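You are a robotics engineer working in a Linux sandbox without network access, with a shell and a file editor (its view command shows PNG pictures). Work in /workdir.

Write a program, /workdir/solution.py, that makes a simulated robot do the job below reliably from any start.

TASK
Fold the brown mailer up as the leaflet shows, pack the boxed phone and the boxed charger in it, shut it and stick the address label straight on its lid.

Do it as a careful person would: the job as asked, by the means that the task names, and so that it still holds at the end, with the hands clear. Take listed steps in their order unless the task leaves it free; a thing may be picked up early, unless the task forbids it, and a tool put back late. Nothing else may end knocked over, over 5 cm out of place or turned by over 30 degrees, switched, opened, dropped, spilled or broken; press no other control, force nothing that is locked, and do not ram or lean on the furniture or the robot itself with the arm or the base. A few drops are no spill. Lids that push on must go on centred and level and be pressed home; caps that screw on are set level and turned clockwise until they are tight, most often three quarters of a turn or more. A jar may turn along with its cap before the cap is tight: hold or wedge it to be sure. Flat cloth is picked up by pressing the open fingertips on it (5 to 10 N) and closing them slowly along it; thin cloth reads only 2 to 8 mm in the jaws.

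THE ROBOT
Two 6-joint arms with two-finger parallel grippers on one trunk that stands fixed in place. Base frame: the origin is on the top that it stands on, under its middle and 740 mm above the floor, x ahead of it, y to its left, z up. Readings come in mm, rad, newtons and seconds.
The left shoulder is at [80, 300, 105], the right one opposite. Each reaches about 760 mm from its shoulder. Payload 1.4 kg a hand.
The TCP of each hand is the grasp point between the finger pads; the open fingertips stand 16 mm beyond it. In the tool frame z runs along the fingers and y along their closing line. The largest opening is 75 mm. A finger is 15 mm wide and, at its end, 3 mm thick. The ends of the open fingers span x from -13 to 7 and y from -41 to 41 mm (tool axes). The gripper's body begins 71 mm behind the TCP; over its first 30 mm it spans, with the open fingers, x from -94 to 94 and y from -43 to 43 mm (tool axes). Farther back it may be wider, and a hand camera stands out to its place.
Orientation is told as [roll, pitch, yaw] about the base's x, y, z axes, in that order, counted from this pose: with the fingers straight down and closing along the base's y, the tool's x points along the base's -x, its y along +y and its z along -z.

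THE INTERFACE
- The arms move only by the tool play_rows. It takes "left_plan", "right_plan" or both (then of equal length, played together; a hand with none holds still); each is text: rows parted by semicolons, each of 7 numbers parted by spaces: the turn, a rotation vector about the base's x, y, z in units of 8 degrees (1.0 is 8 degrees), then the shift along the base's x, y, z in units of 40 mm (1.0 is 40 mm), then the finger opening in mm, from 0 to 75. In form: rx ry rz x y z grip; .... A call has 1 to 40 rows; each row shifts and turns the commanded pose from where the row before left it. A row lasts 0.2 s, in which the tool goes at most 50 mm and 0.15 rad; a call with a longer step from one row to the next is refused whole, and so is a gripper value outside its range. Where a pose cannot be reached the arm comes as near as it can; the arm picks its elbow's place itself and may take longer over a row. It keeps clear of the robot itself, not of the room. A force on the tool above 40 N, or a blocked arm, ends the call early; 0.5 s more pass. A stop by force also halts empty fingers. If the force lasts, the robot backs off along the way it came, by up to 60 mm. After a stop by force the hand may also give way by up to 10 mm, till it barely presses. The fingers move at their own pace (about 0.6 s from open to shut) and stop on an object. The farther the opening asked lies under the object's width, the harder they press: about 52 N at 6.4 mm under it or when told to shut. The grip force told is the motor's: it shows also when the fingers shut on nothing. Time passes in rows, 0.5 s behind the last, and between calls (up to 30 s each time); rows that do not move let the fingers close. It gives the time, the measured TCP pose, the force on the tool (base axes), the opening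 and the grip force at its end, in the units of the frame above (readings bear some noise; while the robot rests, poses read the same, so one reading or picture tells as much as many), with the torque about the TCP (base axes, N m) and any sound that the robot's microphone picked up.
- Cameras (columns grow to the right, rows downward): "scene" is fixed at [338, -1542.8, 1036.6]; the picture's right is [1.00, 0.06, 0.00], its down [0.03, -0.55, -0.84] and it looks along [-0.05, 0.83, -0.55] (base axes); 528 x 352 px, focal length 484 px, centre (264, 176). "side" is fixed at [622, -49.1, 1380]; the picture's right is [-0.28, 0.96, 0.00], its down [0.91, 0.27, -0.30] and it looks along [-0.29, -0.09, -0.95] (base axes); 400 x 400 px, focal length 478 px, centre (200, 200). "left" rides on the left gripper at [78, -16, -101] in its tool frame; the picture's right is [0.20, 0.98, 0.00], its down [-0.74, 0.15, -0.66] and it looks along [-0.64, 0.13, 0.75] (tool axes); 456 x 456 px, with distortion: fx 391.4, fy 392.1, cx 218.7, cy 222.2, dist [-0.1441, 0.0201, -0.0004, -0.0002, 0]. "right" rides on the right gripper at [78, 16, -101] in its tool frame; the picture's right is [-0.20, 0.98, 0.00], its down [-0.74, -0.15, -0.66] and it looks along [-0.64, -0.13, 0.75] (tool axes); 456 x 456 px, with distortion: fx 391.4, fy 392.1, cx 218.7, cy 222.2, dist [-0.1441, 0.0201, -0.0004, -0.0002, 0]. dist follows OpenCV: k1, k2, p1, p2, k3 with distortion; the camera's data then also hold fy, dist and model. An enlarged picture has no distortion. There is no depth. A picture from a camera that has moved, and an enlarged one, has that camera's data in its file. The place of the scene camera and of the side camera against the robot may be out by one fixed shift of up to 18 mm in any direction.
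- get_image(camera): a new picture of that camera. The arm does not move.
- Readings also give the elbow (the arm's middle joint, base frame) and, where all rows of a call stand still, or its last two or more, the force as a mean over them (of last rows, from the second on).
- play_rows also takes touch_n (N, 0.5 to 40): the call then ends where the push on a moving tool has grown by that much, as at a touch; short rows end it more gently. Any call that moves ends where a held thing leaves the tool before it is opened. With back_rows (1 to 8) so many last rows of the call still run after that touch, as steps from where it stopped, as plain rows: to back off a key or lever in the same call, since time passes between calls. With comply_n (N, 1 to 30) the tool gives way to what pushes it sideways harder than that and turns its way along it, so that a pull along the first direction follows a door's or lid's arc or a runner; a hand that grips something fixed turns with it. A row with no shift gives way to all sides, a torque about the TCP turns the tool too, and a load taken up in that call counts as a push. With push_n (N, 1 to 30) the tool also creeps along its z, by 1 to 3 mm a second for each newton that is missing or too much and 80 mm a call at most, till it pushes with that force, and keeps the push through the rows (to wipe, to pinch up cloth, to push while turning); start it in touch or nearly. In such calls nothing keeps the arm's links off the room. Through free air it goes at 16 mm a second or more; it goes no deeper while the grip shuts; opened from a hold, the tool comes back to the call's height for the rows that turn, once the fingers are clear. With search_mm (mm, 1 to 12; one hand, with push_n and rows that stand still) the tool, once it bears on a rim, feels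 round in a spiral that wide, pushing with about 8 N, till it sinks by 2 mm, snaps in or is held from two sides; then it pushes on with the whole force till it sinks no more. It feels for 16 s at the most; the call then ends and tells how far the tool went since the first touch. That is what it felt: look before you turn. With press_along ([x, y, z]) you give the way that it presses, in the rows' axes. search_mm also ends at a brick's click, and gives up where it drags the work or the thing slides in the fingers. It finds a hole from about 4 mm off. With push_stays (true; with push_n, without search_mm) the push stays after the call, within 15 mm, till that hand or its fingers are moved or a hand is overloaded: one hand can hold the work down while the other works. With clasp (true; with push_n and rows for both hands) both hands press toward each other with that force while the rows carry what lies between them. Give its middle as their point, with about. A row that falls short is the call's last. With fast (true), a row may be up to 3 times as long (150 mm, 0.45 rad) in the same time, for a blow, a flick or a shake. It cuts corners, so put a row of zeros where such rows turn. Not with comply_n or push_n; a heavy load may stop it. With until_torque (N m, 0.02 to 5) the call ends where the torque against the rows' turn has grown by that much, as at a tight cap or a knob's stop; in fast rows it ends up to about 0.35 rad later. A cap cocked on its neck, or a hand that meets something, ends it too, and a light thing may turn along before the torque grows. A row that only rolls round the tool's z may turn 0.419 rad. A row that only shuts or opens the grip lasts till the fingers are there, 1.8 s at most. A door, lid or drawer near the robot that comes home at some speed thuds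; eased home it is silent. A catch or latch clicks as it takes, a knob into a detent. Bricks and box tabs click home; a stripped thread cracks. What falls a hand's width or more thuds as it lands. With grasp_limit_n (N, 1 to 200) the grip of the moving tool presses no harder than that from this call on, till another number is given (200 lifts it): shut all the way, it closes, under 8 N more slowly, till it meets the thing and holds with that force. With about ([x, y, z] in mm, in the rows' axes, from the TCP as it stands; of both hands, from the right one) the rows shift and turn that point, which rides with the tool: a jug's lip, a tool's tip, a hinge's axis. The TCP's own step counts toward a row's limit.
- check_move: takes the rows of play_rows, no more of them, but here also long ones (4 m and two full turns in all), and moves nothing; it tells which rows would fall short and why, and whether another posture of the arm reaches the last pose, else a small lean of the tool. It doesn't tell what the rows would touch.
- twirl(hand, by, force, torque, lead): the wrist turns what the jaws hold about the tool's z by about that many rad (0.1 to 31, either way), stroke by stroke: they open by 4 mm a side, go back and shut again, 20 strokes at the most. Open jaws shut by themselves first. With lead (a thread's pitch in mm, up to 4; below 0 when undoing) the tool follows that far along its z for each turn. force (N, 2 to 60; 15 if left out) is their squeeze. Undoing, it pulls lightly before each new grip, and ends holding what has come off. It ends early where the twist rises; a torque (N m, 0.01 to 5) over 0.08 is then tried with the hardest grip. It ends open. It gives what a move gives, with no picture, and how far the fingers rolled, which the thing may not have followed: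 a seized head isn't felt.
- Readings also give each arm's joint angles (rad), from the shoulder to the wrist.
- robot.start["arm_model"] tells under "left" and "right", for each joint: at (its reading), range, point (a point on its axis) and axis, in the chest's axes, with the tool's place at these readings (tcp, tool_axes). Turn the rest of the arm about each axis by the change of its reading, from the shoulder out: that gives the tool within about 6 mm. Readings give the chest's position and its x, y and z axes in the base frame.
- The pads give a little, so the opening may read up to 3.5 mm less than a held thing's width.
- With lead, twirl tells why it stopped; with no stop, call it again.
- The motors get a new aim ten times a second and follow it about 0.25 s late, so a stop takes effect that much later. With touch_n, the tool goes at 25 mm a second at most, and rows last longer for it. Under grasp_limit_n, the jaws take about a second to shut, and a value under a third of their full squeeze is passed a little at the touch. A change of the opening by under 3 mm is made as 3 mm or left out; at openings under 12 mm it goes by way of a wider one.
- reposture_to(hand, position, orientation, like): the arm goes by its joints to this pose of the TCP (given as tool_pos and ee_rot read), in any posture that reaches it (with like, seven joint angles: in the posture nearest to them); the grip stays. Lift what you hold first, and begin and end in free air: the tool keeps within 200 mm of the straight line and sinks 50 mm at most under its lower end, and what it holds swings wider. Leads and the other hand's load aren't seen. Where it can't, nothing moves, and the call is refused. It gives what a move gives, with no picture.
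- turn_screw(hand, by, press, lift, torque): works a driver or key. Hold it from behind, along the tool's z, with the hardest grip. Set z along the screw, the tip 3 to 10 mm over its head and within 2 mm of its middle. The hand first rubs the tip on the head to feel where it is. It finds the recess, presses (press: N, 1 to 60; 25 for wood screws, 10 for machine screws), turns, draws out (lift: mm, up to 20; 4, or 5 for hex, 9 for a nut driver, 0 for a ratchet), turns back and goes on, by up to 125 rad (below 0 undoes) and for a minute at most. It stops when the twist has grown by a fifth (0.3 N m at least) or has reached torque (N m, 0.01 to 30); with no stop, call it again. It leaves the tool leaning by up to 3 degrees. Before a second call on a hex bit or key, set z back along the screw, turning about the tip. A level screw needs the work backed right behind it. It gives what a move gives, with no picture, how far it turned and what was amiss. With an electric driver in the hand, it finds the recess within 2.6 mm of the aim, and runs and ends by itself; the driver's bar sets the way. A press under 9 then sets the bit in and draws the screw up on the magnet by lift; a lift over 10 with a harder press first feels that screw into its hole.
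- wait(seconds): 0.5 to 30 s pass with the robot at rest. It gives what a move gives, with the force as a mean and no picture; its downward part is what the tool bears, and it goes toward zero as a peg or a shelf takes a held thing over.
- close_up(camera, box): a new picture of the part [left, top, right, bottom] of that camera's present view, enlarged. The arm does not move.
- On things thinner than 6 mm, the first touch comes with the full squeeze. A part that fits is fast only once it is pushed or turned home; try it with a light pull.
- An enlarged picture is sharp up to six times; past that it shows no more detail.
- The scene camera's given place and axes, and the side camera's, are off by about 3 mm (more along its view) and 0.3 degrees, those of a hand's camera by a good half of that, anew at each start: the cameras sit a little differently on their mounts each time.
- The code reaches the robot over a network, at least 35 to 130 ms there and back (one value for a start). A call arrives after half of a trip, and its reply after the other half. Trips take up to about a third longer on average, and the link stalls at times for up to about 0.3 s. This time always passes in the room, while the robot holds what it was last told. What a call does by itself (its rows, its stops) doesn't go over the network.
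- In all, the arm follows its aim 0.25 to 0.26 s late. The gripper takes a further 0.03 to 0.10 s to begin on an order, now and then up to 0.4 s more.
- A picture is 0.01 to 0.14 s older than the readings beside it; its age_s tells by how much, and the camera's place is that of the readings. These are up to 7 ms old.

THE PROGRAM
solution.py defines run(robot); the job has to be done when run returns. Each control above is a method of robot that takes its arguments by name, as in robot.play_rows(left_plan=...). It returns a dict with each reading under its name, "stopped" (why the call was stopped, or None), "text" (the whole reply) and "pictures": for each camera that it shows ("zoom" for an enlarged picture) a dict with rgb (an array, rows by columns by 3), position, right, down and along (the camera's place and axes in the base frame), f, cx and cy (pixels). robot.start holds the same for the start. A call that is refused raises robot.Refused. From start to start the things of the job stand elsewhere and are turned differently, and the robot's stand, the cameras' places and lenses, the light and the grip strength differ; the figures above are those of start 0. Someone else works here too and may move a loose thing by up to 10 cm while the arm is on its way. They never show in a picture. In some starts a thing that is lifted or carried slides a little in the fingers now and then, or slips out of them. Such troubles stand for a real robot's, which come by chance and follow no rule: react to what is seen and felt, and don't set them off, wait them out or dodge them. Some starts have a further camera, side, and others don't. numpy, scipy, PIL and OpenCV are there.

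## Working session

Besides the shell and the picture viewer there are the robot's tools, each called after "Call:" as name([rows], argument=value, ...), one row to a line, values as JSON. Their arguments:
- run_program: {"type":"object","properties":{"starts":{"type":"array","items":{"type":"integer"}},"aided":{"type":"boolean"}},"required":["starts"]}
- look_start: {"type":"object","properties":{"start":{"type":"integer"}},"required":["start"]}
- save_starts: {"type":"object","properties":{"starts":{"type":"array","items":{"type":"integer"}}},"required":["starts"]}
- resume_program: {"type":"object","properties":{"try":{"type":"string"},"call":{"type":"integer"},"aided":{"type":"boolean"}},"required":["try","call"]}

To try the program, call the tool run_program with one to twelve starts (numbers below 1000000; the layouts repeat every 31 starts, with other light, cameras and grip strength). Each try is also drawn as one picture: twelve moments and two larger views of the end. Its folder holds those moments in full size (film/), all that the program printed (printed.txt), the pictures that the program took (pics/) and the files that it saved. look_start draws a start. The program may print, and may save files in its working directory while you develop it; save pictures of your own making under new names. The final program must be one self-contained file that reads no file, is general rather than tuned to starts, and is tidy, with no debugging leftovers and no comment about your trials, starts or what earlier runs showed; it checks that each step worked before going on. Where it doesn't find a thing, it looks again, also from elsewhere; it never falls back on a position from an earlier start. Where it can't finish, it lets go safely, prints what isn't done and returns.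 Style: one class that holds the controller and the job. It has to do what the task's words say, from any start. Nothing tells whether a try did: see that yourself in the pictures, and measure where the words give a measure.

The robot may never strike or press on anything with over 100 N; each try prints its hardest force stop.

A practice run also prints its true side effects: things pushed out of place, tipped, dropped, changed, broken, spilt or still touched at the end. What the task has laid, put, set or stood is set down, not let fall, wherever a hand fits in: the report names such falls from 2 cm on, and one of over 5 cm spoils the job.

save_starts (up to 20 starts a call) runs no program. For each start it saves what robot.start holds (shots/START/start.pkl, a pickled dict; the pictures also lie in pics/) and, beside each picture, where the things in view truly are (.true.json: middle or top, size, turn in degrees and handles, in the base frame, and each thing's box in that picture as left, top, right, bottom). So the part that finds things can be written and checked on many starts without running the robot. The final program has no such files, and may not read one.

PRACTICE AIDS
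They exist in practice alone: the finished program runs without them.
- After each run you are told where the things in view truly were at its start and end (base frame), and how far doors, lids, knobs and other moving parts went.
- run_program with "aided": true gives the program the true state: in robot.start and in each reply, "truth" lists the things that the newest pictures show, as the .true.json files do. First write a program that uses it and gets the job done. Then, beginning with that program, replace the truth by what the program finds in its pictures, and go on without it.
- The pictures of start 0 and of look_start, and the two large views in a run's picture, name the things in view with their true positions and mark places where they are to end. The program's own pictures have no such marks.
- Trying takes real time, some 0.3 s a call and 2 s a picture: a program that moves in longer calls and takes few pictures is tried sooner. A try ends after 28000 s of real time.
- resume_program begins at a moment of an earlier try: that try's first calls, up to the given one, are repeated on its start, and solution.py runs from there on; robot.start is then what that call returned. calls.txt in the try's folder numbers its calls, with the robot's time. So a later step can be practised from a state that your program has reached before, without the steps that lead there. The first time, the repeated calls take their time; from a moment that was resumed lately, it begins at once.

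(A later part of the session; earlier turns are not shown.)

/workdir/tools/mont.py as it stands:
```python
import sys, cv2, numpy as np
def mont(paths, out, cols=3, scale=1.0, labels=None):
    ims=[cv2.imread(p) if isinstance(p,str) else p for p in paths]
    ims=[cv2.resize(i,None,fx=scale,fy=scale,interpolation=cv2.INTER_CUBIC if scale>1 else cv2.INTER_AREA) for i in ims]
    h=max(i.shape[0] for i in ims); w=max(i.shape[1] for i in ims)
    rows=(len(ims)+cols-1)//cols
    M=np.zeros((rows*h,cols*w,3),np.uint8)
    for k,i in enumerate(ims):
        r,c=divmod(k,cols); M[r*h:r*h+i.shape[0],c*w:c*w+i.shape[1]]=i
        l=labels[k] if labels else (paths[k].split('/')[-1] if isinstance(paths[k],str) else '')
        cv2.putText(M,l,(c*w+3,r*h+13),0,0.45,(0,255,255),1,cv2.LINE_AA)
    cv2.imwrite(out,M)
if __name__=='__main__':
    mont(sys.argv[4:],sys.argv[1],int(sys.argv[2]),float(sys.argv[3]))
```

View /workdir/view/a.png

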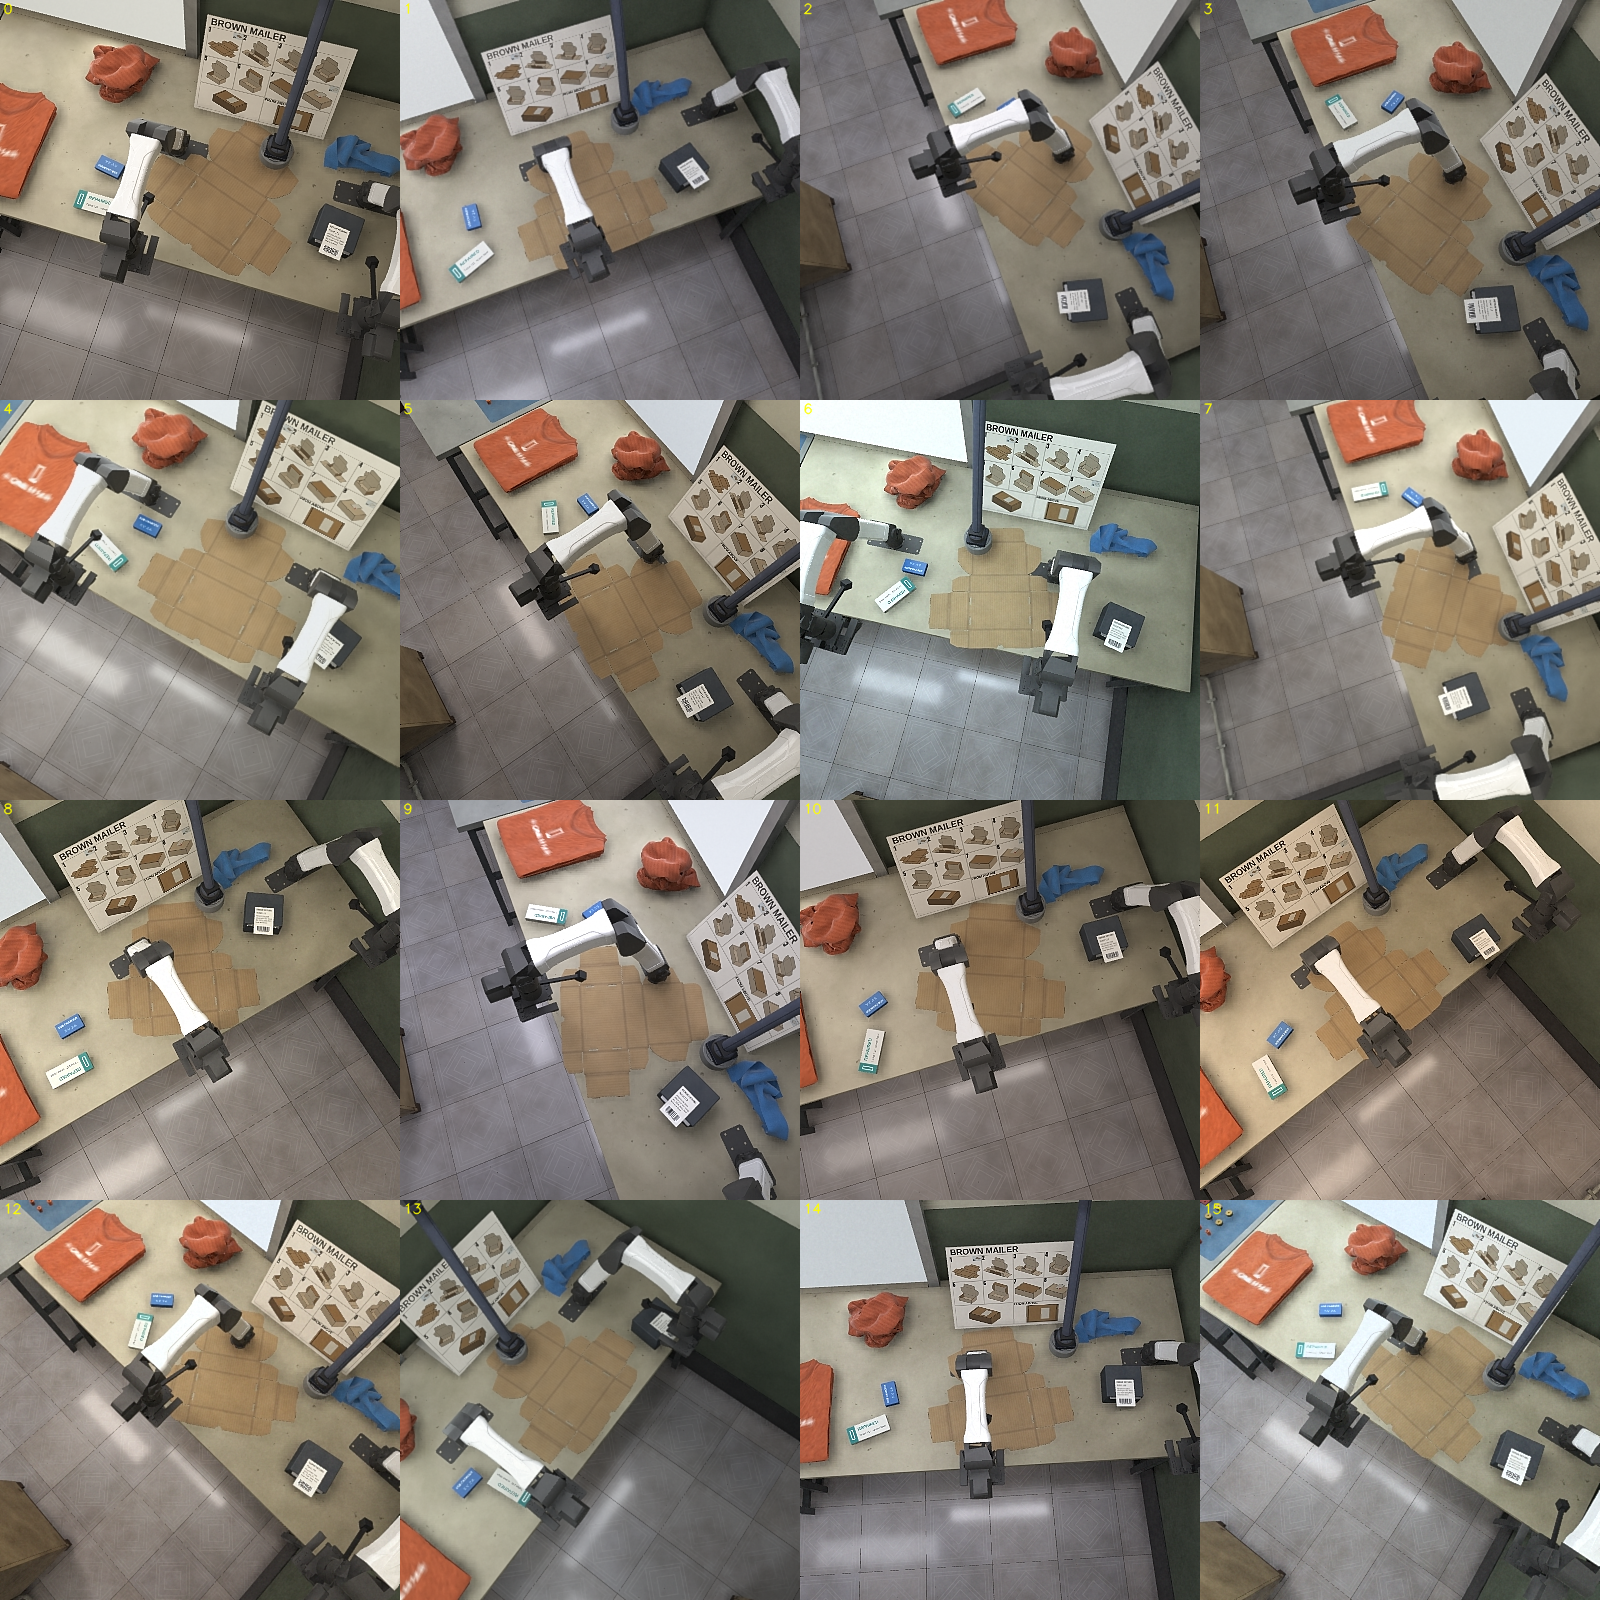

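```bash
cd /workdir; cat > solution.py <<'E'
import numpy as np, cv2, json
def run(robot):
    for t in robot.start.get('truth',[]): print(t)
    print(robot.start.keys())
    def cu(cam,box,name):
        r=robot.close_up(camera=cam,box=box)
        p=r['pictures']['zoom']
        print(name,{k:v for k,v in p.items() if k!='rgb'},p['rgb'].shape)
        cv2.imwrite(name+'.png',p['rgb'][:,:,::-1])
        return r
    cu('side',[140,30,280,140],'leaf')
    cu('side',[140,35,210,105],'leaf1')
    cu('side',[205,35,275,105],'leaf2')
    cu('side',[140,75,210,145],'leaf3')
    cu('side',[205,75,275,145],'leaf4')
    r=cu('side',[110,120,290,300],'blank')
    print(r['text'])
    for t in r.get('truth',[]): print(t)
    cu('side',[285,150,355,220],'label')
    print([a for a in dir(robot) if not a.startswith('__')])
E
```

```text
(no output)
```

Call:
run_program(starts=[14], aided=true)

```text
start 14: the program ran to its end; ended at 0 s after 7 calls; force stops 0; side effects: none; picture: runs/003_start14/film.png
truly, at the start (base frame, mm): brown mailer middle [238.0, -233.0, 2.0], turned 96.0 degrees; boxed phone middle [268.0, -674.0, 9.0], turned 109.0 degrees; brown mailer inside top [234.0, -234.0, 3.0], turned 96.0 degrees; boxed charger middle [148.0, -605.0, 10.0], turned -168.0 degrees; address label middle [211.0, 172.0, 75.0], turned 86.0 degrees; brown mailer left front ear middle [349.0, -357.0, 2.0], turned to -0.0 degrees (shut 90.0, open 0.0); brown mailer front wall middle [336.0, -223.0, 2.0], turned to 0.0 degrees (shut 90.0, open 0.0); brown mailer left outer wall middle [253.0, -373.0, 2.0], turned to 0.0 degrees (shut 90.0, open 0.0); brown mailer left wall top middle [257.0, -407.0, 2.0], turned to 0.0 degrees (shut 90.0, open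 0.0); brown mailer left inner wall middle [260.0, -441.0, 2.0], turned to 0.0 degrees (shut 90.0, open 0.0); brown mailer right front ear middle [320.0, -89.0, 2.0], turned to -0.0 degrees (shut 90.0, open 0.0); label feeder middle [173.0, 174.0, 38.0], turned 86.0 degrees; brown mailer left back ear middle [156.0, -378.0, 2.0], turned to 0.0 degrees (shut 90.0, open 0.0); brown mailer back wall middle [141.0, -244.0, 2.0], turned to -0.0 degrees (shut 90.0, open 0.0); brown mailer right outer wall middle [224.0, -94.0, 2.0], turned to 0.0 degrees (shut 90.0, open 0.0); brown mailer right wall top middle [220.0, -59.0, 2.0], turned to 0.0 degrees (shut 90.0, open 0.0)
truly, at the end (base frame, mm): brown mailer middle [238.0, -233.0, 2.0], turned 96.0 degrees; boxed phone middle [268.0, -674.0, 9.0], turned 109.0 degrees; brown mailer inside top [234.0, -234.0, 3.0], turned 96.0 degrees; boxed charger middle [148.0, -605.0, 10.0], turned -168.0 degrees; address label middle [211.0, 172.0, 75.0], turned 86.0 degrees; brown mailer left front ear middle [349.0, -357.0, 2.0], turned to -0.0 degrees (shut 90.0, open 0.0); brown mailer front wall middle [336.0, -223.0, 2.0], turned to 0.0 degrees (shut 90.0, open 0.0); brown mailer left outer wall middle [253.0, -373.0, 2.0], turned to 0.0 degrees (shut 90.0, open 0.0); brown mailer left wall top middle [257.0, -407.0, 2.0], turned to 0.0 degrees (shut 90.0, open 0.0); brown mailer left inner wall middle [260.0, -441.0, 2.0], turned to 0.0 degrees (shut 90.0, open 0.0); brown mailer right front ear middle [320.0, -89.0, 2.0], turned to -0.0 degrees (shut 90.0, open 0.0); label feeder middle [173.0, 174.0, 38.0], turned 86.0 degrees; brown mailer left back ear middle [156.0, -378.0, 2.0], turned to 0.0 degrees (shut 90.0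, open 0.0); brown mailer back wall middle [141.0, -244.0, 2.0], turned to -0.0 degrees (shut 90.0, open 0.0); brown mailer right outer wall middle [224.0, -94.0, 2.0], turned to 0.0 degrees (shut 90.0, open 0.0); brown mailer right wall top middle [220.0, -59.0, 2.0], turned to 0.0 degrees (shut 90.0, open 0.0)
truly, parts that move: brown mailer left front ear turns from 90 (shut) to 0 (open) degrees: -0 at the start, -0 to -0 on the way, -0 at the end; brown mailer front wall turns from 90 (shut) to 0 (open) degrees: 0 at the start, 0 to 0 on the way, 0 at the end; brown mailer left outer wall turns from 90 (shut) to 0 (open) degrees: 0 at the start, 0 to 0 on the way, 0 at the end; brown mailer left wall top turns from 90 (shut) to 0 (open) degrees: 0 at the start, 0 to 0 on the way, 0 at the end; brown mailer left inner wall turns from 90 (shut) to 0 (open) degrees: 0 at the start, 0 to 0 on the way, 0 at the end; brown mailer right front ear turns from 90 (shut) to 0 (open) degrees: -0 at the start, -0 to -0 on the way, -0 at the end; brown mailer left back ear turns from 90 (shut) to 0 (open) degrees: 0 at the start, 0 to 0 on the way, 0 at the end; brown mailer back wall turns from 90 (shut) to 0 (open) degrees: -0 at the start, -0 to -0 on the way, -0 at the end
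ize': [60.0, 90.0, 0.0], 'yaw': 86.0, 'tilt': 0, 'foot_top_z': [74.0, 76.0]}
{'name': 'brown mailer left front ear', 'centre': [349.0, -357.0, 2.0], 'handles': [[347.0, -382.0, 2.0]], 'moves': 'turns', 'axis': [-0.99, -0.1, 0.0], 'pivot': [347.0, -327.0, 2.0], 'now': -0.0, 'shut_open': [90.0, 0.0]}
{'name': 'brown mailer front wall', 'centre': [336.0, -223.0, 2.0], 'moves': 'turns', 'axis': [0.1, -0.99, 0.0], 'pivot': [304.0, -226.0, 2.0], 'now': 0.0, 'shut_open': [90.0, 0.0]}
{'name': 'brown mailer left outer wall', 'centre': [253.0, -373.0, 2.0], 'moves': 'turns', 'axis': [-0.99, -0.1, 0.0], 'pivot': [250.0, -341.0, 2.0], 'now': 0.0, 'shut_open': [90.0, 0.0]}
{'name': 'brown mailer left wall top', 'centre': [257.0, -407.0, 2.0], 'moves': 'turns', 'axis': [-0.99, -0.1, 0.0], 'pivot': [256.0, -404.0, 2.0], 'now': 0.0, 'shut_open': [90.0, 0.0]}
{'name': 'brown mailer left inner wall', 'centre': [260.0, -441.0, 2.0], 'handles': [[263.0, -464.0, 2.0]], 'moves': 'turns', 'axis': [-0.99, -0.1, 0.0], 'pivot': [257.0, -410.0, 2.0], 'now': 0.0, 'shut_open': [90.0, 0.0]}
{'name': 'brown mailer right front ear', 'centre': [320.0, -89.0, 2.0], 'handles': [[314.0, -65.0, 2.0]], 'moves': 'turns', 'axis': [0.99, 0.1, 0.0], 'pivot': [325.0, -119.0, 2.0], 'now': -0.0, 'shut_open': [90.0, 0.0]}
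{'name': 'label feeder', 'centre': [173.0, 174.0, 38.0], 'size': [120.0, 118.0, 75.0], 'yaw': 86.0, 'tilt': 0, 'foot_top_z': [0.0, 75.0]}
{'name': 'brown mailer left back ear', 'centre': [156.0, -378.0, 2.0], 'handles': [[163.0, -402.0, 2.0]], 'moves': 'turns', 'axis': [-0.99, -0.1, 0.0], 'pivot': [151.0, -348.0, 2.0], 'now': 0.0, 'shut_open': [90.0, 0.0]}
{'name': 'brown mailer back wall', 'centre': [141.0, -244.0, 2.0], 'moves': 'turns', 'axis': [-0.1, 0.99, 0.0], 'pivot': [172.0, -240.0, 2.0], 'now': -0.0, 'shut_open': [90.0, 0.0]}
{'name': 'brown mailer right outer wall', 'centre': [224.0, -94.0, 2.0], 'moves': 'turns', 'axis': [0.99, 0.1, 0.0], 'pivot': [227.0, -126.0, 2.0], 'now': 0.0, 'shut_open': [90.0, 0.0]}
{'name': 'brown mailer right wall top', 'centre': [220.0, -59.0, 2.0], 'moves': 'turns', 'axis': [0.99, 0.1, 0.0], 'pivot': [220.0, -63.0, 2.0], 'now': 0.0, 'shut_open': [90.0, 0.0]}
label {'position': array([ 620.7, -259.6, 1452.6]), 'right': array([0.0574, 0.9984, 0.    ]), 'down': array([ 0.9547, -0.0549, -0.2923]), 'along': array([-0.2919,  0.0168, -0.9563]), 'f': 2533.3, 'cx': -485.7, 'cy': 285.7, 'age_s': 0.105} (400, 400, 3)
['Refused', '_answer', '_n', 'start']
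```

```bash
cd /workdir; ls -R runs/003_start14; cd runs/003_start14; head -c 3000 printed.txt; cat calls.txt; python3 ../../tools/mont.py ../../view/a.png 3 1.3 leaf.png leaf1.png leaf2.png blank.png leaf3.png leaf4.png label.png
```

```text
runs/003_start14:
blank.png
calls.txt
film
film.png
label.png
leaf.png
leaf1.png
leaf2.png
leaf3.png
leaf4.png
pics
printed.txt
solution.py

runs/003_start14/film:
00_0s.png
01_0s.png
02_0s.png
03_0s.png
04_0s.png
05_0s.png
06_0s.png
07_0s.png
08_0s.png
09_0s.png
10_0s.png
11_0s.png

runs/003_start14/pics:
000_left.json
000_left.png
000_right.json
000_right.png
000_scene.json
000_scene.png
000_side.json
000_side.png
001_zoom.json
001_zoom.png
002_zoom.json
002_zoom.png
003_zoom.json
003_zoom.png
004_zoom.json
004_zoom.png
005_zoom.json
005_zoom.png
006_zoom.json
006_zoom.png
007_zoom.json
007_zoom.png
{'name': 'brown mailer', 'centre': [238.0, -233.0, 2.0], 'size': [216.0, 133.0, 3.0], 'yaw': 96.0, 'tilt': 0, 'foot_top_z': [0.0, 3.0]}
{'name': 'boxed phone', 'centre': [268.0, -674.0, 9.0], 'size': [135.0, 56.0, 18.0], 'yaw': 109.0, 'tilt': 0, 'foot_top_z': [0.0, 18.0]}
{'name': 'brown mailer inside', 'top': [234.0, -234.0, 3.0], 'size': [172.0, 106.0], 'yaw': 96.0}
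{'name': 'boxed charger', 'centre': [148.0, -605.0, 10.0], 'size': [80.0, 46.0, 20.0], 'yaw': -168.0, 'tilt': 0, 'foot_top_z': [0.0, 20.0]}
{'name': 'address label', 'centre': [211.0, 172.0, 75.0], 'size': [60.0, 90.0, 0.0], 'yaw': 86.0, 'tilt': 0, 'foot_top_z': [74.0, 76.0]}
{'name': 'brown mailer left front ear', 'centre': [349.0, -357.0, 2.0], 'handles': [[347.0, -382.0, 2.0]], 'moves': 'turns', 'axis': [-0.99, -0.1, 0.0], 'pivot': [347.0, -327.0, 2.0], 'now': -0.0, 'shut_open': [90.0, 0.0]}
{'name': 'brown mailer front wall', 'centre': [336.0, -223.0, 2.0], 'moves': 'turns', 'axis': [0.1, -0.99, 0.0], 'pivot': [304.0, -226.0, 2.0], 'now': 0.0, 'shut_open': [90.0, 0.0]}
{'name': 'brown mailer left outer wall', 'centre': [253.0, -373.0, 2.0], 'moves': 'turns', 'axis': [-0.99, -0.1, 0.0], 'pivot': [250.0, -341.0, 2.0], 'now': 0.0, 'shut_open': [90.0, 0.0]}
{'name': 'brown mailer left wall top', 'centre': [257.0, -407.0, 2.0], 'moves': 'turns', 'axis': [-0.99, -0.1, 0.0], 'pivot': [256.0, -404.0, 2.0], 'now': 0.0, 'shut_open': [90.0, 0.0]}
{'name': 'brown mailer left inner wall', 'centre': [260.0, -441.0, 2.0], 'handles': [[263.0, -464.0, 2.0]], 'moves': 'turns', 'axis': [-0.99, -0.1, 0.0], 'pivot': [257.0, -410.0, 2.0], 'now': 0.0, 'shut_open': [90.0, 0.0]}
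{'name': 'brown mailer right front ear', 'centre': [320.0, -89.0, 2.0], 'handles': [[314.0, -65.0, 2.0]], 'moves': 'turns', 'axis': [0.99, 0.1, 0.0], 'pivot': [325.0, -119.0, 2.0], 'now': -0.0, 'shut_open': [90.0, 0.0]}
{'name': 'label feeder', 'centre': [173.0, 174.0, 38.0], 'size': [120.0, 118.0, 75.0], 'yaw': 86.0, 'tilt': 0, 'foot_top_z': [0.0, 75.0]}
{'name': 'brown mailer left back ear', 'centre': [156.0, -378.0, 2.0], 'handles': [[163.0, -402.0, 2.0]], 'moves': 'turns', 'axis': [-0.99, -0.1, 0.0], 'pivot': [151.0, -348.0, 2.0], 'now': 0.0, 'shut_open': [90.0, 0.0]}
{'name': 'brown mailer back wall', 'centre': [141.0, -244.0, 2.0], 'moves': 'turns', 'axis': [-0.1, 0.99, 0.0], 'pivot': [172.0, -240.0, 2.0], 'now': -0.0, 'shut_open': [90.0, 0.0]}
{'name': 'brown mailer right outer wall', 'centre': [224.0, -94.0, 2.0], 'moves': 'turns', 'axis': [0.99, 0.1, 0.0], 'pivot': [227.0, -126.0, 2.0], 'now': 0.0, 'shut_open': [90.0, 0.0]}
{'name': 'brown mailer right wall top', 'centre': [220.0, -59.0, 2.0], 'moves': 'turns', 'axis': [0.99, 0.1, 0.0], 'pivot': [220.0, -63.0, 2.0], 'now': 0.0, 'shut_open': [90.0, 0.0]}
dict_keys(['stopped', 'text', 'time', 'left_tool_pos', 'left_ee_rot', 'left_wrist_force', 'left_moment', 'left_gripper_width', 'left_grip_force', 'left_joint angles', 'left_elbow', 'right_tool_pos', 'right_ee_rot', 'righ1 0.1 s close_up
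2 0.1 s close_up
3 0.2 s close_up
4 0.3 s close_up
5 0.3 s close_up
6 0.4 s close_up
7 0.5 s close_up
```

View /workdir/view/a.png

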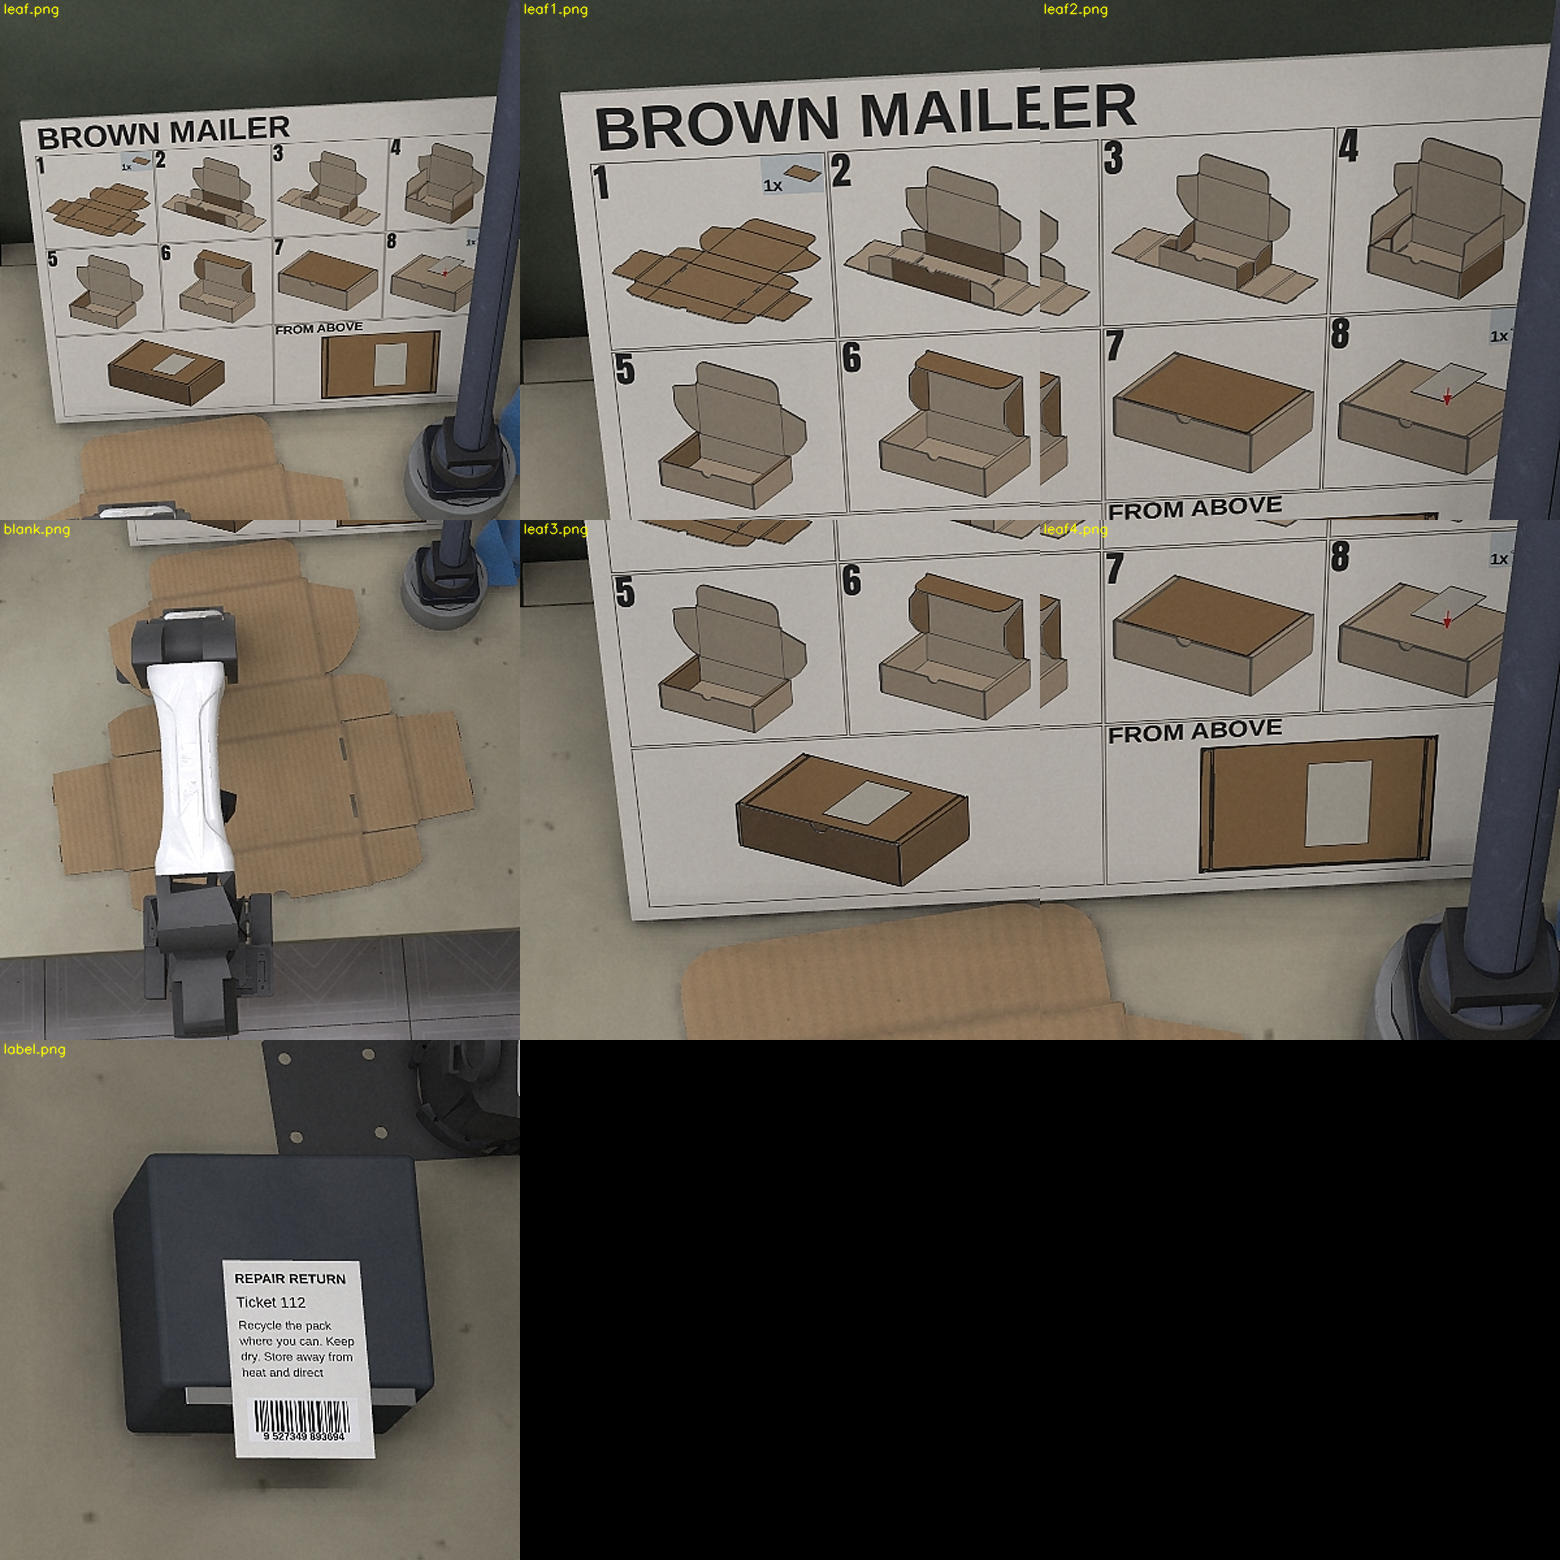

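```bash
cd /workdir; python3 - <<'E'
import json,os,pickle,sys,numpy as np,collections
A=collections.defaultdict(list)
for s in range(31):
    th={}
    for c in ['scene','side','left','right']:
        p=f'shots/{s}/pics/000_{c}.true.json'
        if os.path.exists(p):
            for t in json.load(open(p))['things']: th[t['name']]=t
    m=th['brown mailer']; a=np.radians(m['yaw']-90); c=np.array(m['centre'])*[1,1,0]
    R=np.array([[np.cos(a),-np.sin(a),0],[np.sin(a),np.cos(a),0],[0,0,1]])
    for n,t in th.items():
        if n.startswith('brown mailer '):
            for k in ['centre','pivot','top','handles']:
                if k in t:
                    A[n,k].append(R.T@(np.array(t[k]).reshape(-1,3)[0]-c))
            if 'axis' in t: A[n,'axis'].append(R.T@np.array(t['axis'])); A[n,'so'].append(t['shut_open']); A[n,'now'].append([t['now']])
        elif s==0: print(n)
for k in sorted(A): print(k,len(A[k]),np.round(np.mean(A[k],0),1),np.round(np.std(A[k],0),1))
E
```

```text
brown mailer
boxed phone
boxed charger
address label
label feeder
('brown mailer back wall', 'axis') 26 [0. 1. 0.] [0. 0. 0.]
('brown mailer back wall', 'centre') 26 [-98.3   0.1   2. ] [0.4 0.6 0. ]
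('brown mailer back wall', 'now') 26 [0.] [0.]
('brown mailer back wall', 'pivot') 26 [-66.4   0.2   2. ] [0.4 0.5 0. ]
('brown mailer back wall', 'so') 26 [90.  0.] [0. 0.]
('brown mailer front wall', 'axis') 31 [-0. -1.  0.] [0. 0. 0.]
('brown mailer front wall', 'centre') 31 [97.8  0.   2. ] [0.5 0.7 0. ]
('brown mailer front wall', 'now') 31 [0.] [0.]
('brown mailer front wall', 'pivot') 31 [66.3  0.1  2. ] [0.4 0.5 0. ]
('brown mailer front wall', 'so') 31 [90.  0.] [0. 0.]
('brown mailer inside', 'top') 31 [-4.   0.1  3. ] [0.3 0.4 0. ]
('brown mailer left back ear', 'axis') 23 [-1.  0.  0.] [0. 0. 0.]
('brown mailer left back ear', 'centre') 23 [ -96.9 -134.7    2. ] [0.5 0.6 0. ]
('brown mailer left back ear', 'handles') 23 [ -93.  -159.1    2. ] [0.8 0.6 0. ]
('brown mailer left back ear', 'now') 23 [0.] [0.]
('brown mailer left back ear', 'pivot') 23 [ -99.  -104.6    2. ] [0.6 0.6 0. ]
('brown mailer left back ear', 'so') 23 [90.  0.] [0. 0.]
('brown mailer left front ear', 'axis') 31 [-1.  0.  0.] [0. 0. 0.]
('brown mailer left front ear', 'centre') 31 [  96.6 -134.8    2. ] [0.8 0.7 0. ]
('brown mailer left front ear', 'handles') 31 [  92.6 -159.3    2. ] [0.9 0.6 0. ]
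('brown mailer left front ear', 'now') 31 [0.] [0.]
('brown mailer left front ear', 'pivot') 31 [  98.7 -104.9    2. ] [0.7 0.7 0. ]
('brown mailer left front ear', 'so') 31 [90.  0.] [0. 0.]
('brown mailer left inner wall', 'axis') 30 [-1.  0.  0.] [0. 0. 0.]
('brown mailer left inner wall', 'centre') 30 [  -0.3 -209.1    2. ] [1.  0.4 0. ]
('brown mailer left inner wall', 'handles') 30 [-2.000e-01 -2.323e+02  2.000e+00] [1.1 0.4 0. ]
('brown mailer left inner wall', 'now') 30 [0.] [0.]
('brown mailer left inner wall', 'pivot') 30 [  -0.2 -178.     2. ] [0.9 0.4 0. ]
('brown mailer left inner wall', 'so') 30 [90.  0.] [0. 0.]
('brown mailer left lid wing', 'axis') 9 [-1.  0.  0.] [0. 0. 0.]
('brown mailer left lid wing', 'centre') 9 [-196.2 -119.9    2. ] [0.5 0.7 0. ]
('brown mailer left lid wing', 'handles') 9 [-210.6 -142.4    2. ] [0.6 0.9 0. ]
('brown mailer left lid wing', 'now') 9 [0.] [0.]
('brown mailer left lid wing', 'pivot') 9 [-193.   -96.4    2. ] [0.5 0.8 0. ]
('brown mailer left lid wing', 'so') 9 [90.  0.] [0. 0.]
('brown mailer left outer wall', 'axis') 30 [-1.  0.  0.] [0. 0. 0.]
('brown mailer left outer wall', 'centre') 30 [  -0.2 -139.9    2. ] [0.7 0.4 0. ]
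('brown mailer left outer wall', 'now') 30 [0.] [0.]
('brown mailer left outer wall', 'pivot') 30 [  -0.2 -108.2    2. ] [0.7 0.4 0. ]
('brown mailer left outer wall', 'so') 30 [90.  0.] [0. 0.]
('brown mailer left wall top', 'axis') 31 [-1.  0.  0.] [0. 0. 0.]
('brown mailer left wall top', 'centre') 31 [-1.000e-01 -1.747e+02  2.000e+00] [1.  0.4 0. ]
('brown mailer left wall top', 'now') 31 [0.] [0.]
('brown mailer left wall top', 'pivot') 31 [  -0.2 -171.2    2. ] [0.9 0.4 0. ]
('brown mailer left wall top', 'so') 31 [90.  0.] [0. 0.]
('brown mailer lid', 'axis') 1 [0. 1. 0.] [0. 0. 0.]
('brown mailer lid', 'centre') 1 [-1.941e+02  1.000e-01  2.000e+00] [0. 0. 0.]
('brown mailer lid', 'now') 1 [0.] [0.]
('brown mailer lid', 'pivot') 1 [-129.3   -0.4    2. ] [0. 0. 0.]
('brown mailer lid', 'so') 1 [90.  0.] [0. 0.]
('brown mailer right back ear', 'axis') 6 [1. 0. 0.] [0. 0. 0.]
('brown mailer right back ear', 'centre') 6 [-96.8 134.8   2. ] [0.6 0.7 0. ]
('brown mailer right back ear', 'handles') 6 [-93.1 159.2   2. ] [0.8 0.6 0. ]
('brown mailer right back ear', 'now') 6 [0.] [0.]
('brown mailer right back ear', 'pivot') 6 [-99.1 104.8   2. ] [0.3 0.8 0. ]
('brown mailer right back ear', 'so') 6 [90.  0.] [0. 0.]
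('brown mailer right front ear', 'axis') 30 [ 1. -0.  0.] [0. 0. 0.]
('brown mailer right front ear', 'centre') 30 [ 96.7 134.8   2. ] [0.8 0.6 0. ]
('brown mailer right front ear', 'handles') 30 [ 92.8 159.4   2. ] [0.8 0.7 0. ]
('brown mailer right front ear', 'now') 30 [0.] [0.]
('brown mailer right front ear', 'pivot') 30 [ 98.8 104.9   2. ] [0.7 0.6 0. ]
('brown mailer right front ear', 'so') 30 [90.  0.] [0. 0.]
('brown mailer right inner wall', 'axis') 17 [1. 0. 0.] [0. 0. 0.]
('brown mailer right inner wall', 'centre') 17 [ -0.  209.2   2. ] [1.3 0.4 0. ]
('brown mailer right inner wall', 'handles') 17 [-1.000e-01  2.325e+02  2.000e+00] [1.3 0.4 0. ]
('brown mailer right inner wall', 'now') 17 [0.] [0.]
('brown mailer right inner wall', 'pivot') 17 [ -0.  178.1   2. ] [1.2 0.5 0. ]
('brown mailer right inner wall', 'so') 17 [90.  0.] [0. 0.]
('brown mailer right outer wall', 'axis') 29 [ 1. -0.  0.] [0. 0. 0.]
('brown mailer right outer wall', 'centre') 29 [  0.  140.1   2. ] [0.8 0.5 0. ]
('brown mailer right outer wall', 'now') 29 [0.] [0.]
('brown mailer right outer wall', 'pivot') 29 [ -0.  108.3   2. ] [0.7 0.4 0. ]
('brown mailer right outer wall', 'so') 29 [90.  0.] [0. 0.]
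('brown mailer right wall top', 'axis') 20 [1. 0. 0.] [0. 0. 0.]
('brown mailer right wall top', 'centre') 20 [-1.00e-01  1.75e+02  2.00e+00] [1.1 0.4 0. ]
('brown mailer right wall top', 'now') 20 [0.] [0.]
('brown mailer right wall top', 'pivot') 20 [-1.000e-01  1.713e+02  2.000e+00] [1.  0.4 0. ]
('brown mailer right wall top', 'so') 20 [90.  0.] [0. 0.]
```

Call:
look_start(start=4)

```text
time: 0.0
left_tool_pos: [398.7, 297.3, 131.7]
left_ee_rot: [-0.007, -0.003, 0.003]
left_wrist_force: [0.9, 0.6, 0.4]
left_moment: [-0.01, 0.03, 0.0]
left_gripper_width: 75.1
left_grip_force: 0.0
left_joint angles: [0.003, 0.435, 0.0, 1.267, 1.438, 1.564, 0.009]
left_elbow: [190.9, 298.8, 345.1]
right_tool_pos: [398.6, -297.1, 131.1]
right_ee_rot: [0.005, -0.004, -0.003]
right_wrist_force: [-1.2, 0.1, -1.2]
right_moment: [0.01, 0.0, -0.02]
right_gripper_width: 75.1
right_grip_force: 0.1
right_joint angles: [0.003, 0.435, 0.0, 1.269, 1.435, 1.566, 0.007]
right_elbow: [191.0, -299.0, 345.0]
chest position: [-0.1, -0.1, 104.8]
chest axes: [[1.0, 0.0, 0.0], [0.0, 1.0, 0.0], [0.0, 0.0, 1.0]]
pictures: runs/004_start4/pics/000_scene.png, runs/004_start4/pics/000_right.png, runs/004_start4/pics/000_left.png, runs/004_start4/pics/000_side.png
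```

View /workdir/runs/004_start4/pics/000_scene.png

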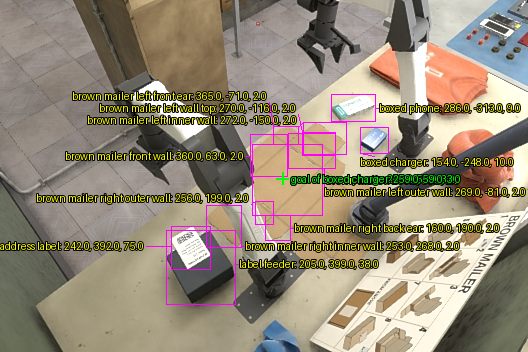

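View /workdir/runs/003_start14/film.png

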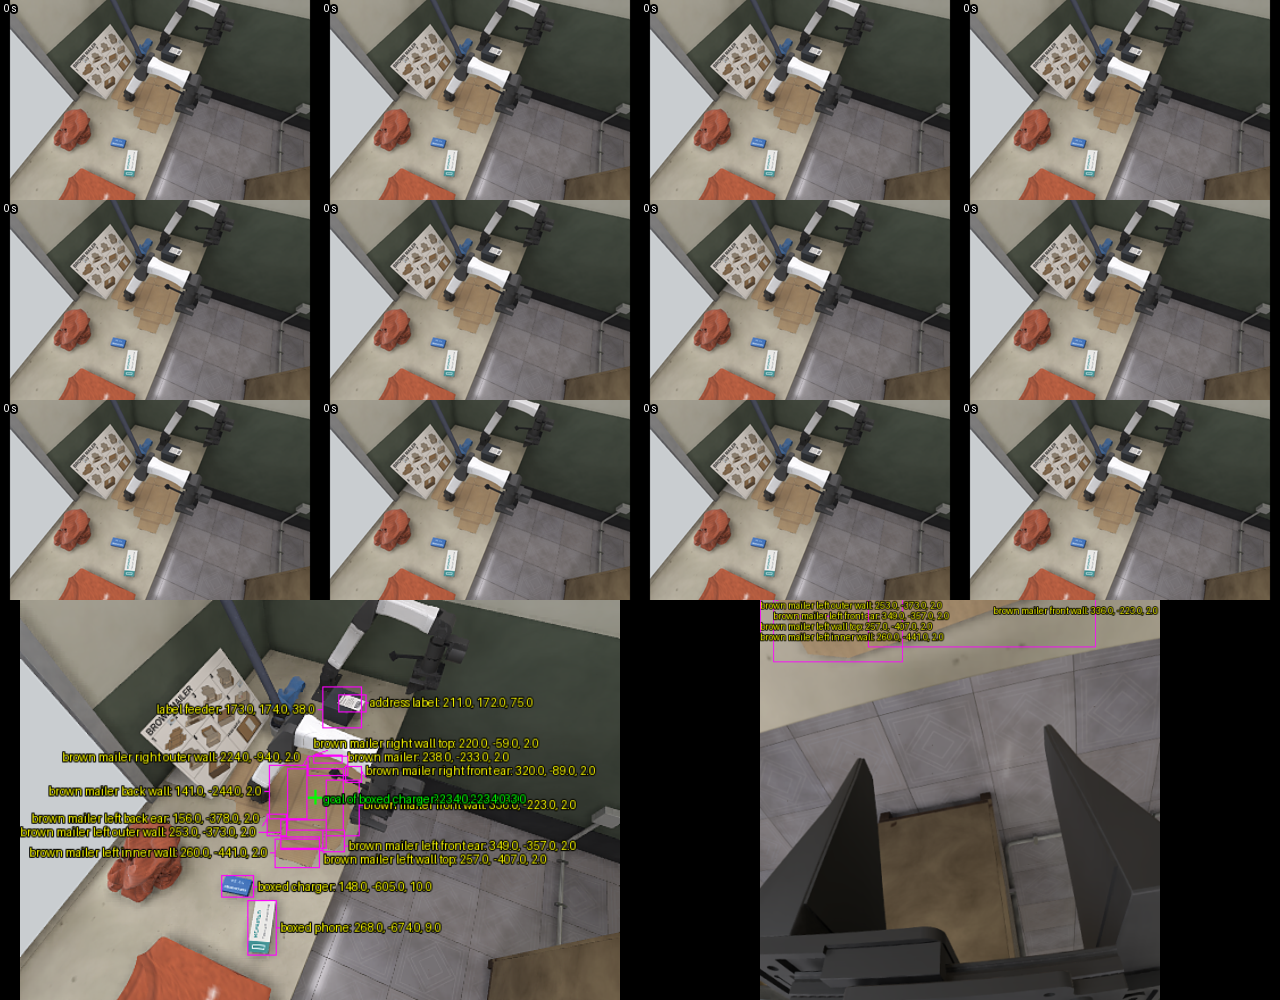

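```bash
cd /workdir; cat > solution.py <<'E'
import numpy as np, cv2, json, time
def run(robot):
    def cu(cam,box,name):
        r=robot.close_up(camera=cam,box=box)
        p=r['pictures']['zoom']
        cv2.imwrite(name+'.png',p['rgb'][:,:,::-1])
        return r
    def show(r,h='right'):
        print(r['time'],r[h+'_tool_pos'],r[h+'_ee_rot'],r[h+'_wrist_force'],r[h+'_gripper_width'],r['stopped'],list(r.get('pictures',{})))
    t=time.time()
    r=robot.play_rows(right_plan='0 0 0 0 0 0 75'); show(r); print(r['text']); print(r.keys())
    for i in range(3):
        r=robot.play_rows(right_plan='0 0 0 0 0 0 75'); show(r)
    for i in range(4):
        r=robot.play_rows(right_plan='0 0 0 0 0.05 0 75'); show(r)
    for i in range(4):
        r=robot.play_rows(right_plan='0 0 0 0 0 -0.05 75'); show(r)
    for i in range(4):
        r=robot.play_rows(right_plan='0 0 0 0 0 0.05 75'); show(r)
    print('wall',time.time()-t); t=time.time()
    r=robot.play_rows(right_plan=';'.join(['0 0 0 0 0.1 0 75']*40),left_plan=';'.join(['0 0 0 0 -0.1 0 0']*40)); show(r); show(r,'left')
    print('wall',time.time()-t); t=time.time()
    r=robot.wait(seconds=2); show(r); print(r['text'])
    print('wall',time.time()-t); t=time.time()
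    r=robot.get_image(camera='side'); print(r['text'])
    print('wall',time.time()-t); t=time.time()
    r=robot.check_move(right_plan='0 0 0 0 0 3 75'); print(r)
    p=robot.start['pictures']['scene']
    for h in ['left','right']:
        r=robot.wait(seconds=0.5)
        q=np.array(r[h+'_tool_pos'])+[0,0,80]-p['position']
        u=p['cx']+p['f']*(q@p['right'])/(q@p['along']); v=p['cy']+p['f']*(q@p['down'])/(q@p['along'])
        w=p['f']*150/(q@p['along'])
        cu('scene',[int(u-w*1.5),int(v-w),int(u+w*1.5),int(v+w)],'g_'+h)
    robot.get_image(camera='left')
E
```

```text
(no output)
```

Call:
run_program(starts=[0])

```text
start 0: the program ran to its end; ended at 26 s after 25 calls; force stops 0; side effects: none; picture: runs/005_start0/film.png
truly, at the start (base frame, mm): brown mailer middle [233.0, -131.0, 2.0], turned 70.0 degrees; boxed phone middle [309.0, -468.0, 9.0], turned 90.0 degrees; brown mailer inside top [229.0, -130.0, 3.0], turned 70.0 degrees; boxed charger middle [186.0, -474.0, 10.0], turned -100.0 degrees; address label middle [240.0, 216.0, 75.0], turned 83.0 degrees; brown mailer left front ear middle [278.0, -291.0, 2.0], turned to -0.0 degrees (shut 90.0, open 0.0); brown mailer front wall middle [325.0, -164.0, 2.0], turned to 0.0 degrees (shut 90.0, open 0.0); label feeder middle [202.0, 221.0, 38.0], turned 83.0 degrees; brown mailer left outer wall middle [185.0, -263.0, 2.0], turned to 0.0 degrees (shut 90.0, open 0.0); brown mailer left wall top middle [174.0, -296.0, 2.0], turned to 0.0 degrees (shut 90.0, open 0.0); brown mailer left inner wall middle [162.0, -328.0, 2.0], turned to 0.0 degrees (shut 90.0, open 0.0); brown mailer right inner wall middle [303.0, 66.0, 2.0], turned to 0.0 degrees (shut 90.0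, open 0.0); brown mailer right front ear middle [369.0, -37.0, 2.0], turned to -0.0 degrees (shut 90.0, open 0.0); brown mailer right wall top middle [291.0, 34.0, 2.0], turned to 0.0 degrees (shut 90.0, open 0.0); brown mailer left back ear middle [96.0, -225.0, 2.0], turned to 0.0 degrees (shut 90.0, open 0.0); brown mailer right outer wall middle [280.0, 1.0, 2.0], turned to 0.0 degrees (shut 90.0, open 0.0)
truly, at the end (base frame, mm): brown mailer middle [233.0, -131.0, 2.0], turned 70.0 degrees; boxed phone middle [309.0, -468.0, 9.0], turned 90.0 degrees; brown mailer inside top [229.0, -130.0, 3.0], turned 70.0 degrees; boxed charger middle [186.0, -474.0, 10.0], turned -100.0 degrees; address label middle [240.0, 216.0, 75.0], turned 83.0 degrees; brown mailer front wall middle [325.0, -164.0, 2.0], turned to 0.0 degrees (shut 90.0, open 0.0); brown mailer right front ear middle [369.0, -37.0, 2.0], turned to -0.0 degrees (shut 90.0, open 0.0); brown mailer right inner wall middle [303.0, 66.0, 2.0], turned to 0.0 degrees (shut 90.0, open 0.0); brown mailer right wall top middle [291.0, 34.0, 2.0], turned to 0.0 degrees (shut 90.0, open 0.0); brown mailer right outer wall middle [280.0, 1.0, 2.0], turned to 0.0 degrees (shut 90.0, open 0.0); label feeder middle [202.0, 221.0, 38.0], turned 83.0 degrees; brown mailer left front ear middle [278.0, -291.0, 2.0], turned to -0.0 degrees (shut 90.0, open 0.0); brown mailer right back ear middle [187.0, 29.0, 2.0], turned to 0.0 degrees (shut 90.0, open 0.0); brown mailer left outer wall middle [185.0, -263.0, 2.0], turned to 0.0 degrees (shut 90.0, open 0.0); brown mailer back wall middle [140.0, -98.0, 2.0], turned to -0.0 degrees (shut 90.0, open 0.0); brown mailer left wall top middle [174.0, -296.0, 2.0],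 turned to 0.0 degrees (shut 90.0, open 0.0)
truly, parts that move: brown mailer left front ear turns from 90 (shut) to 0 (open) degrees: -0 at the start, -0 to -0 on the way, -0 at the end; brown mailer front wall turns from 90 (shut) to 0 (open) degrees: 0 at the start, 0 to 0 on the way, 0 at the end; brown mailer left outer wall turns from 90 (shut) to 0 (open) degrees: 0 at the start, 0 to 0 on the way, 0 at the end; brown mailer left wall top turns from 90 (shut) to 0 (open) degrees: 0 at the start, 0 to 0 on the way, 0 at the end; brown mailer left inner wall turns from 90 (shut) to 0 (open) degrees: 0 at the start, 0 to 0 on the way, 0 at the end; brown mailer right inner wall turns from 90 (shut) to 0 (open) degrees: 0 at the start, 0 to 0 on the way, 0 at the end; brown mailer right front ear turns from 90 (shut) to 0 (open) degrees: -0 at the start, -0 to -0 on the way, -0 at the end; brown mailer right wall top turns from 90 (shut) to 0 (open) degrees: 0 at the start, 0 to 0 on the way, 0 at the end
0.1, 1.8] 75.0 None []
5.3 [398.7, -292.1, 131.4] [0.004, -0.005, -0.002] [-1.3, -1.1, -1.2] 75.0 None []
6.0 [398.5, -289.6, 131.2] [0.004, -0.005, -0.002] [0.8, 0.2, 1.9] 75.0 None []
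6.8 [397.6, -290.0, 129.2] [0.003, 0.0, -0.002] [1.7, -0.1, 0.9] 75.0 None []
7.6 [397.8, -290.0, 127.2] [0.003, 0.0, -0.002] [4.6, -0.4, 1.7] 75.0 None []
8.3 [397.9, -290.2, 125.4] [0.003, -0.002, -0.004] [2.1, -0.7, 0.2] 75.0 None []
9.1 [398.0, -290.0, 123.8] [0.003, -0.002, -0.004] [2.1, 0.1, 1.3] 75.0 None []
9.8 [397.5, -290.0, 123.8] [0.003, 0.0, -0.004] [0.1, 0.0, -1.6] 75.0 None []
10.6 [397.9, -290.9, 125.5] [0.003, -0.002, -0.004] [-0.8, 1.0, -2.3] 75.0 None []
11.3 [398.9, -290.7, 128.3] [0.003, -0.006, -0.003] [-0.7, -0.8, -1.3] 75.0 None []
12.1 [398.9, -289.9, 130.7] [0.003, -0.007, -0.003] [-3.7, -0.3, -1.9] 75.0 None []
wall 7.327197790145874
20.6 [398.8, -128.7, 131.6] [0.012, -0.005, -0.002] [-5.5, -2.6, -2.0] 75.0 None []
20.6 [398.7, 136.4, 131.9] [-0.014, -0.005, -0.002] [-5.1, 3.0, -2.7] 0.0 None []
wall 4.4469969272613525
23.2 [399.0, -128.6, 131.6] [0.012, -0.005, -0.002] [-4.6, -1.6, -1.2] 75.0 None []
time: 23.2
left_tool_pos: [399.0, 136.4, 132.3]
left_ee_rot: [-0.014, -0.005, -0.002]
left_wrist_force: [-3.9, 1.4, -2.4]
left_mean force: [-4.15, 1.71, -1.71]
left_moment: [-0.1, -0.03, -0.03]
left_gripper_width: 0.0
left_grip_force: 38.4
left_joint angles: [0.4, 0.588, 0.0, 1.03, 1.513, 1.56, 0.398]
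left_elbow: [213.3, 235.0, 324.8]
right_tool_pos: [399.0, -128.6, 131.6]
right_ee_rot: [0.012, -0.005, -0.002]
right_wrist_force: [-4.6, -1.6, -1.2]
right_mean force: [-4.31, -2.15, -1.81]
right_moment: [0.04, -0.04, 0.03]
right_gripper_width: 75.0
right_grip_force: 0.1
right_joint angles: [0.417, 0.604, 0.0, 1.009, 1.518, 1.562, 0.419]
right_elbow: [215.0, -230.9, 322.1]
chest position: [-0.3, -0.0, 105.0]
chest axes: [[1.0, 0.0, 0.0], [0.0, 1.0, 0.0], [0.0, 0.0, 1.0]]
wall 1.394352674484253
taken
wall 0.6396057605743408
{'stopped': None, 'text': 'right hand would fall short: row 1 (row 1: joint 4 at its end (1 is at the shoulder); short by 117.0 mm and 0.0 rad; no clear posture reaches the last pose from here; it does with the tool turned by [0.367, -0.367, 0.0] rad about the base axes)', 'right hand would fall short': 'row 1 (row 1: joint 4 at its end (1 is at the shoulder); short by 117.0 mm and 0.0 rad; no clear posture reaches the last pose from here; it does with the tool turned by [0.367, -0.367, 0.0] rad about the base axes)', 'pictures': {}}
```

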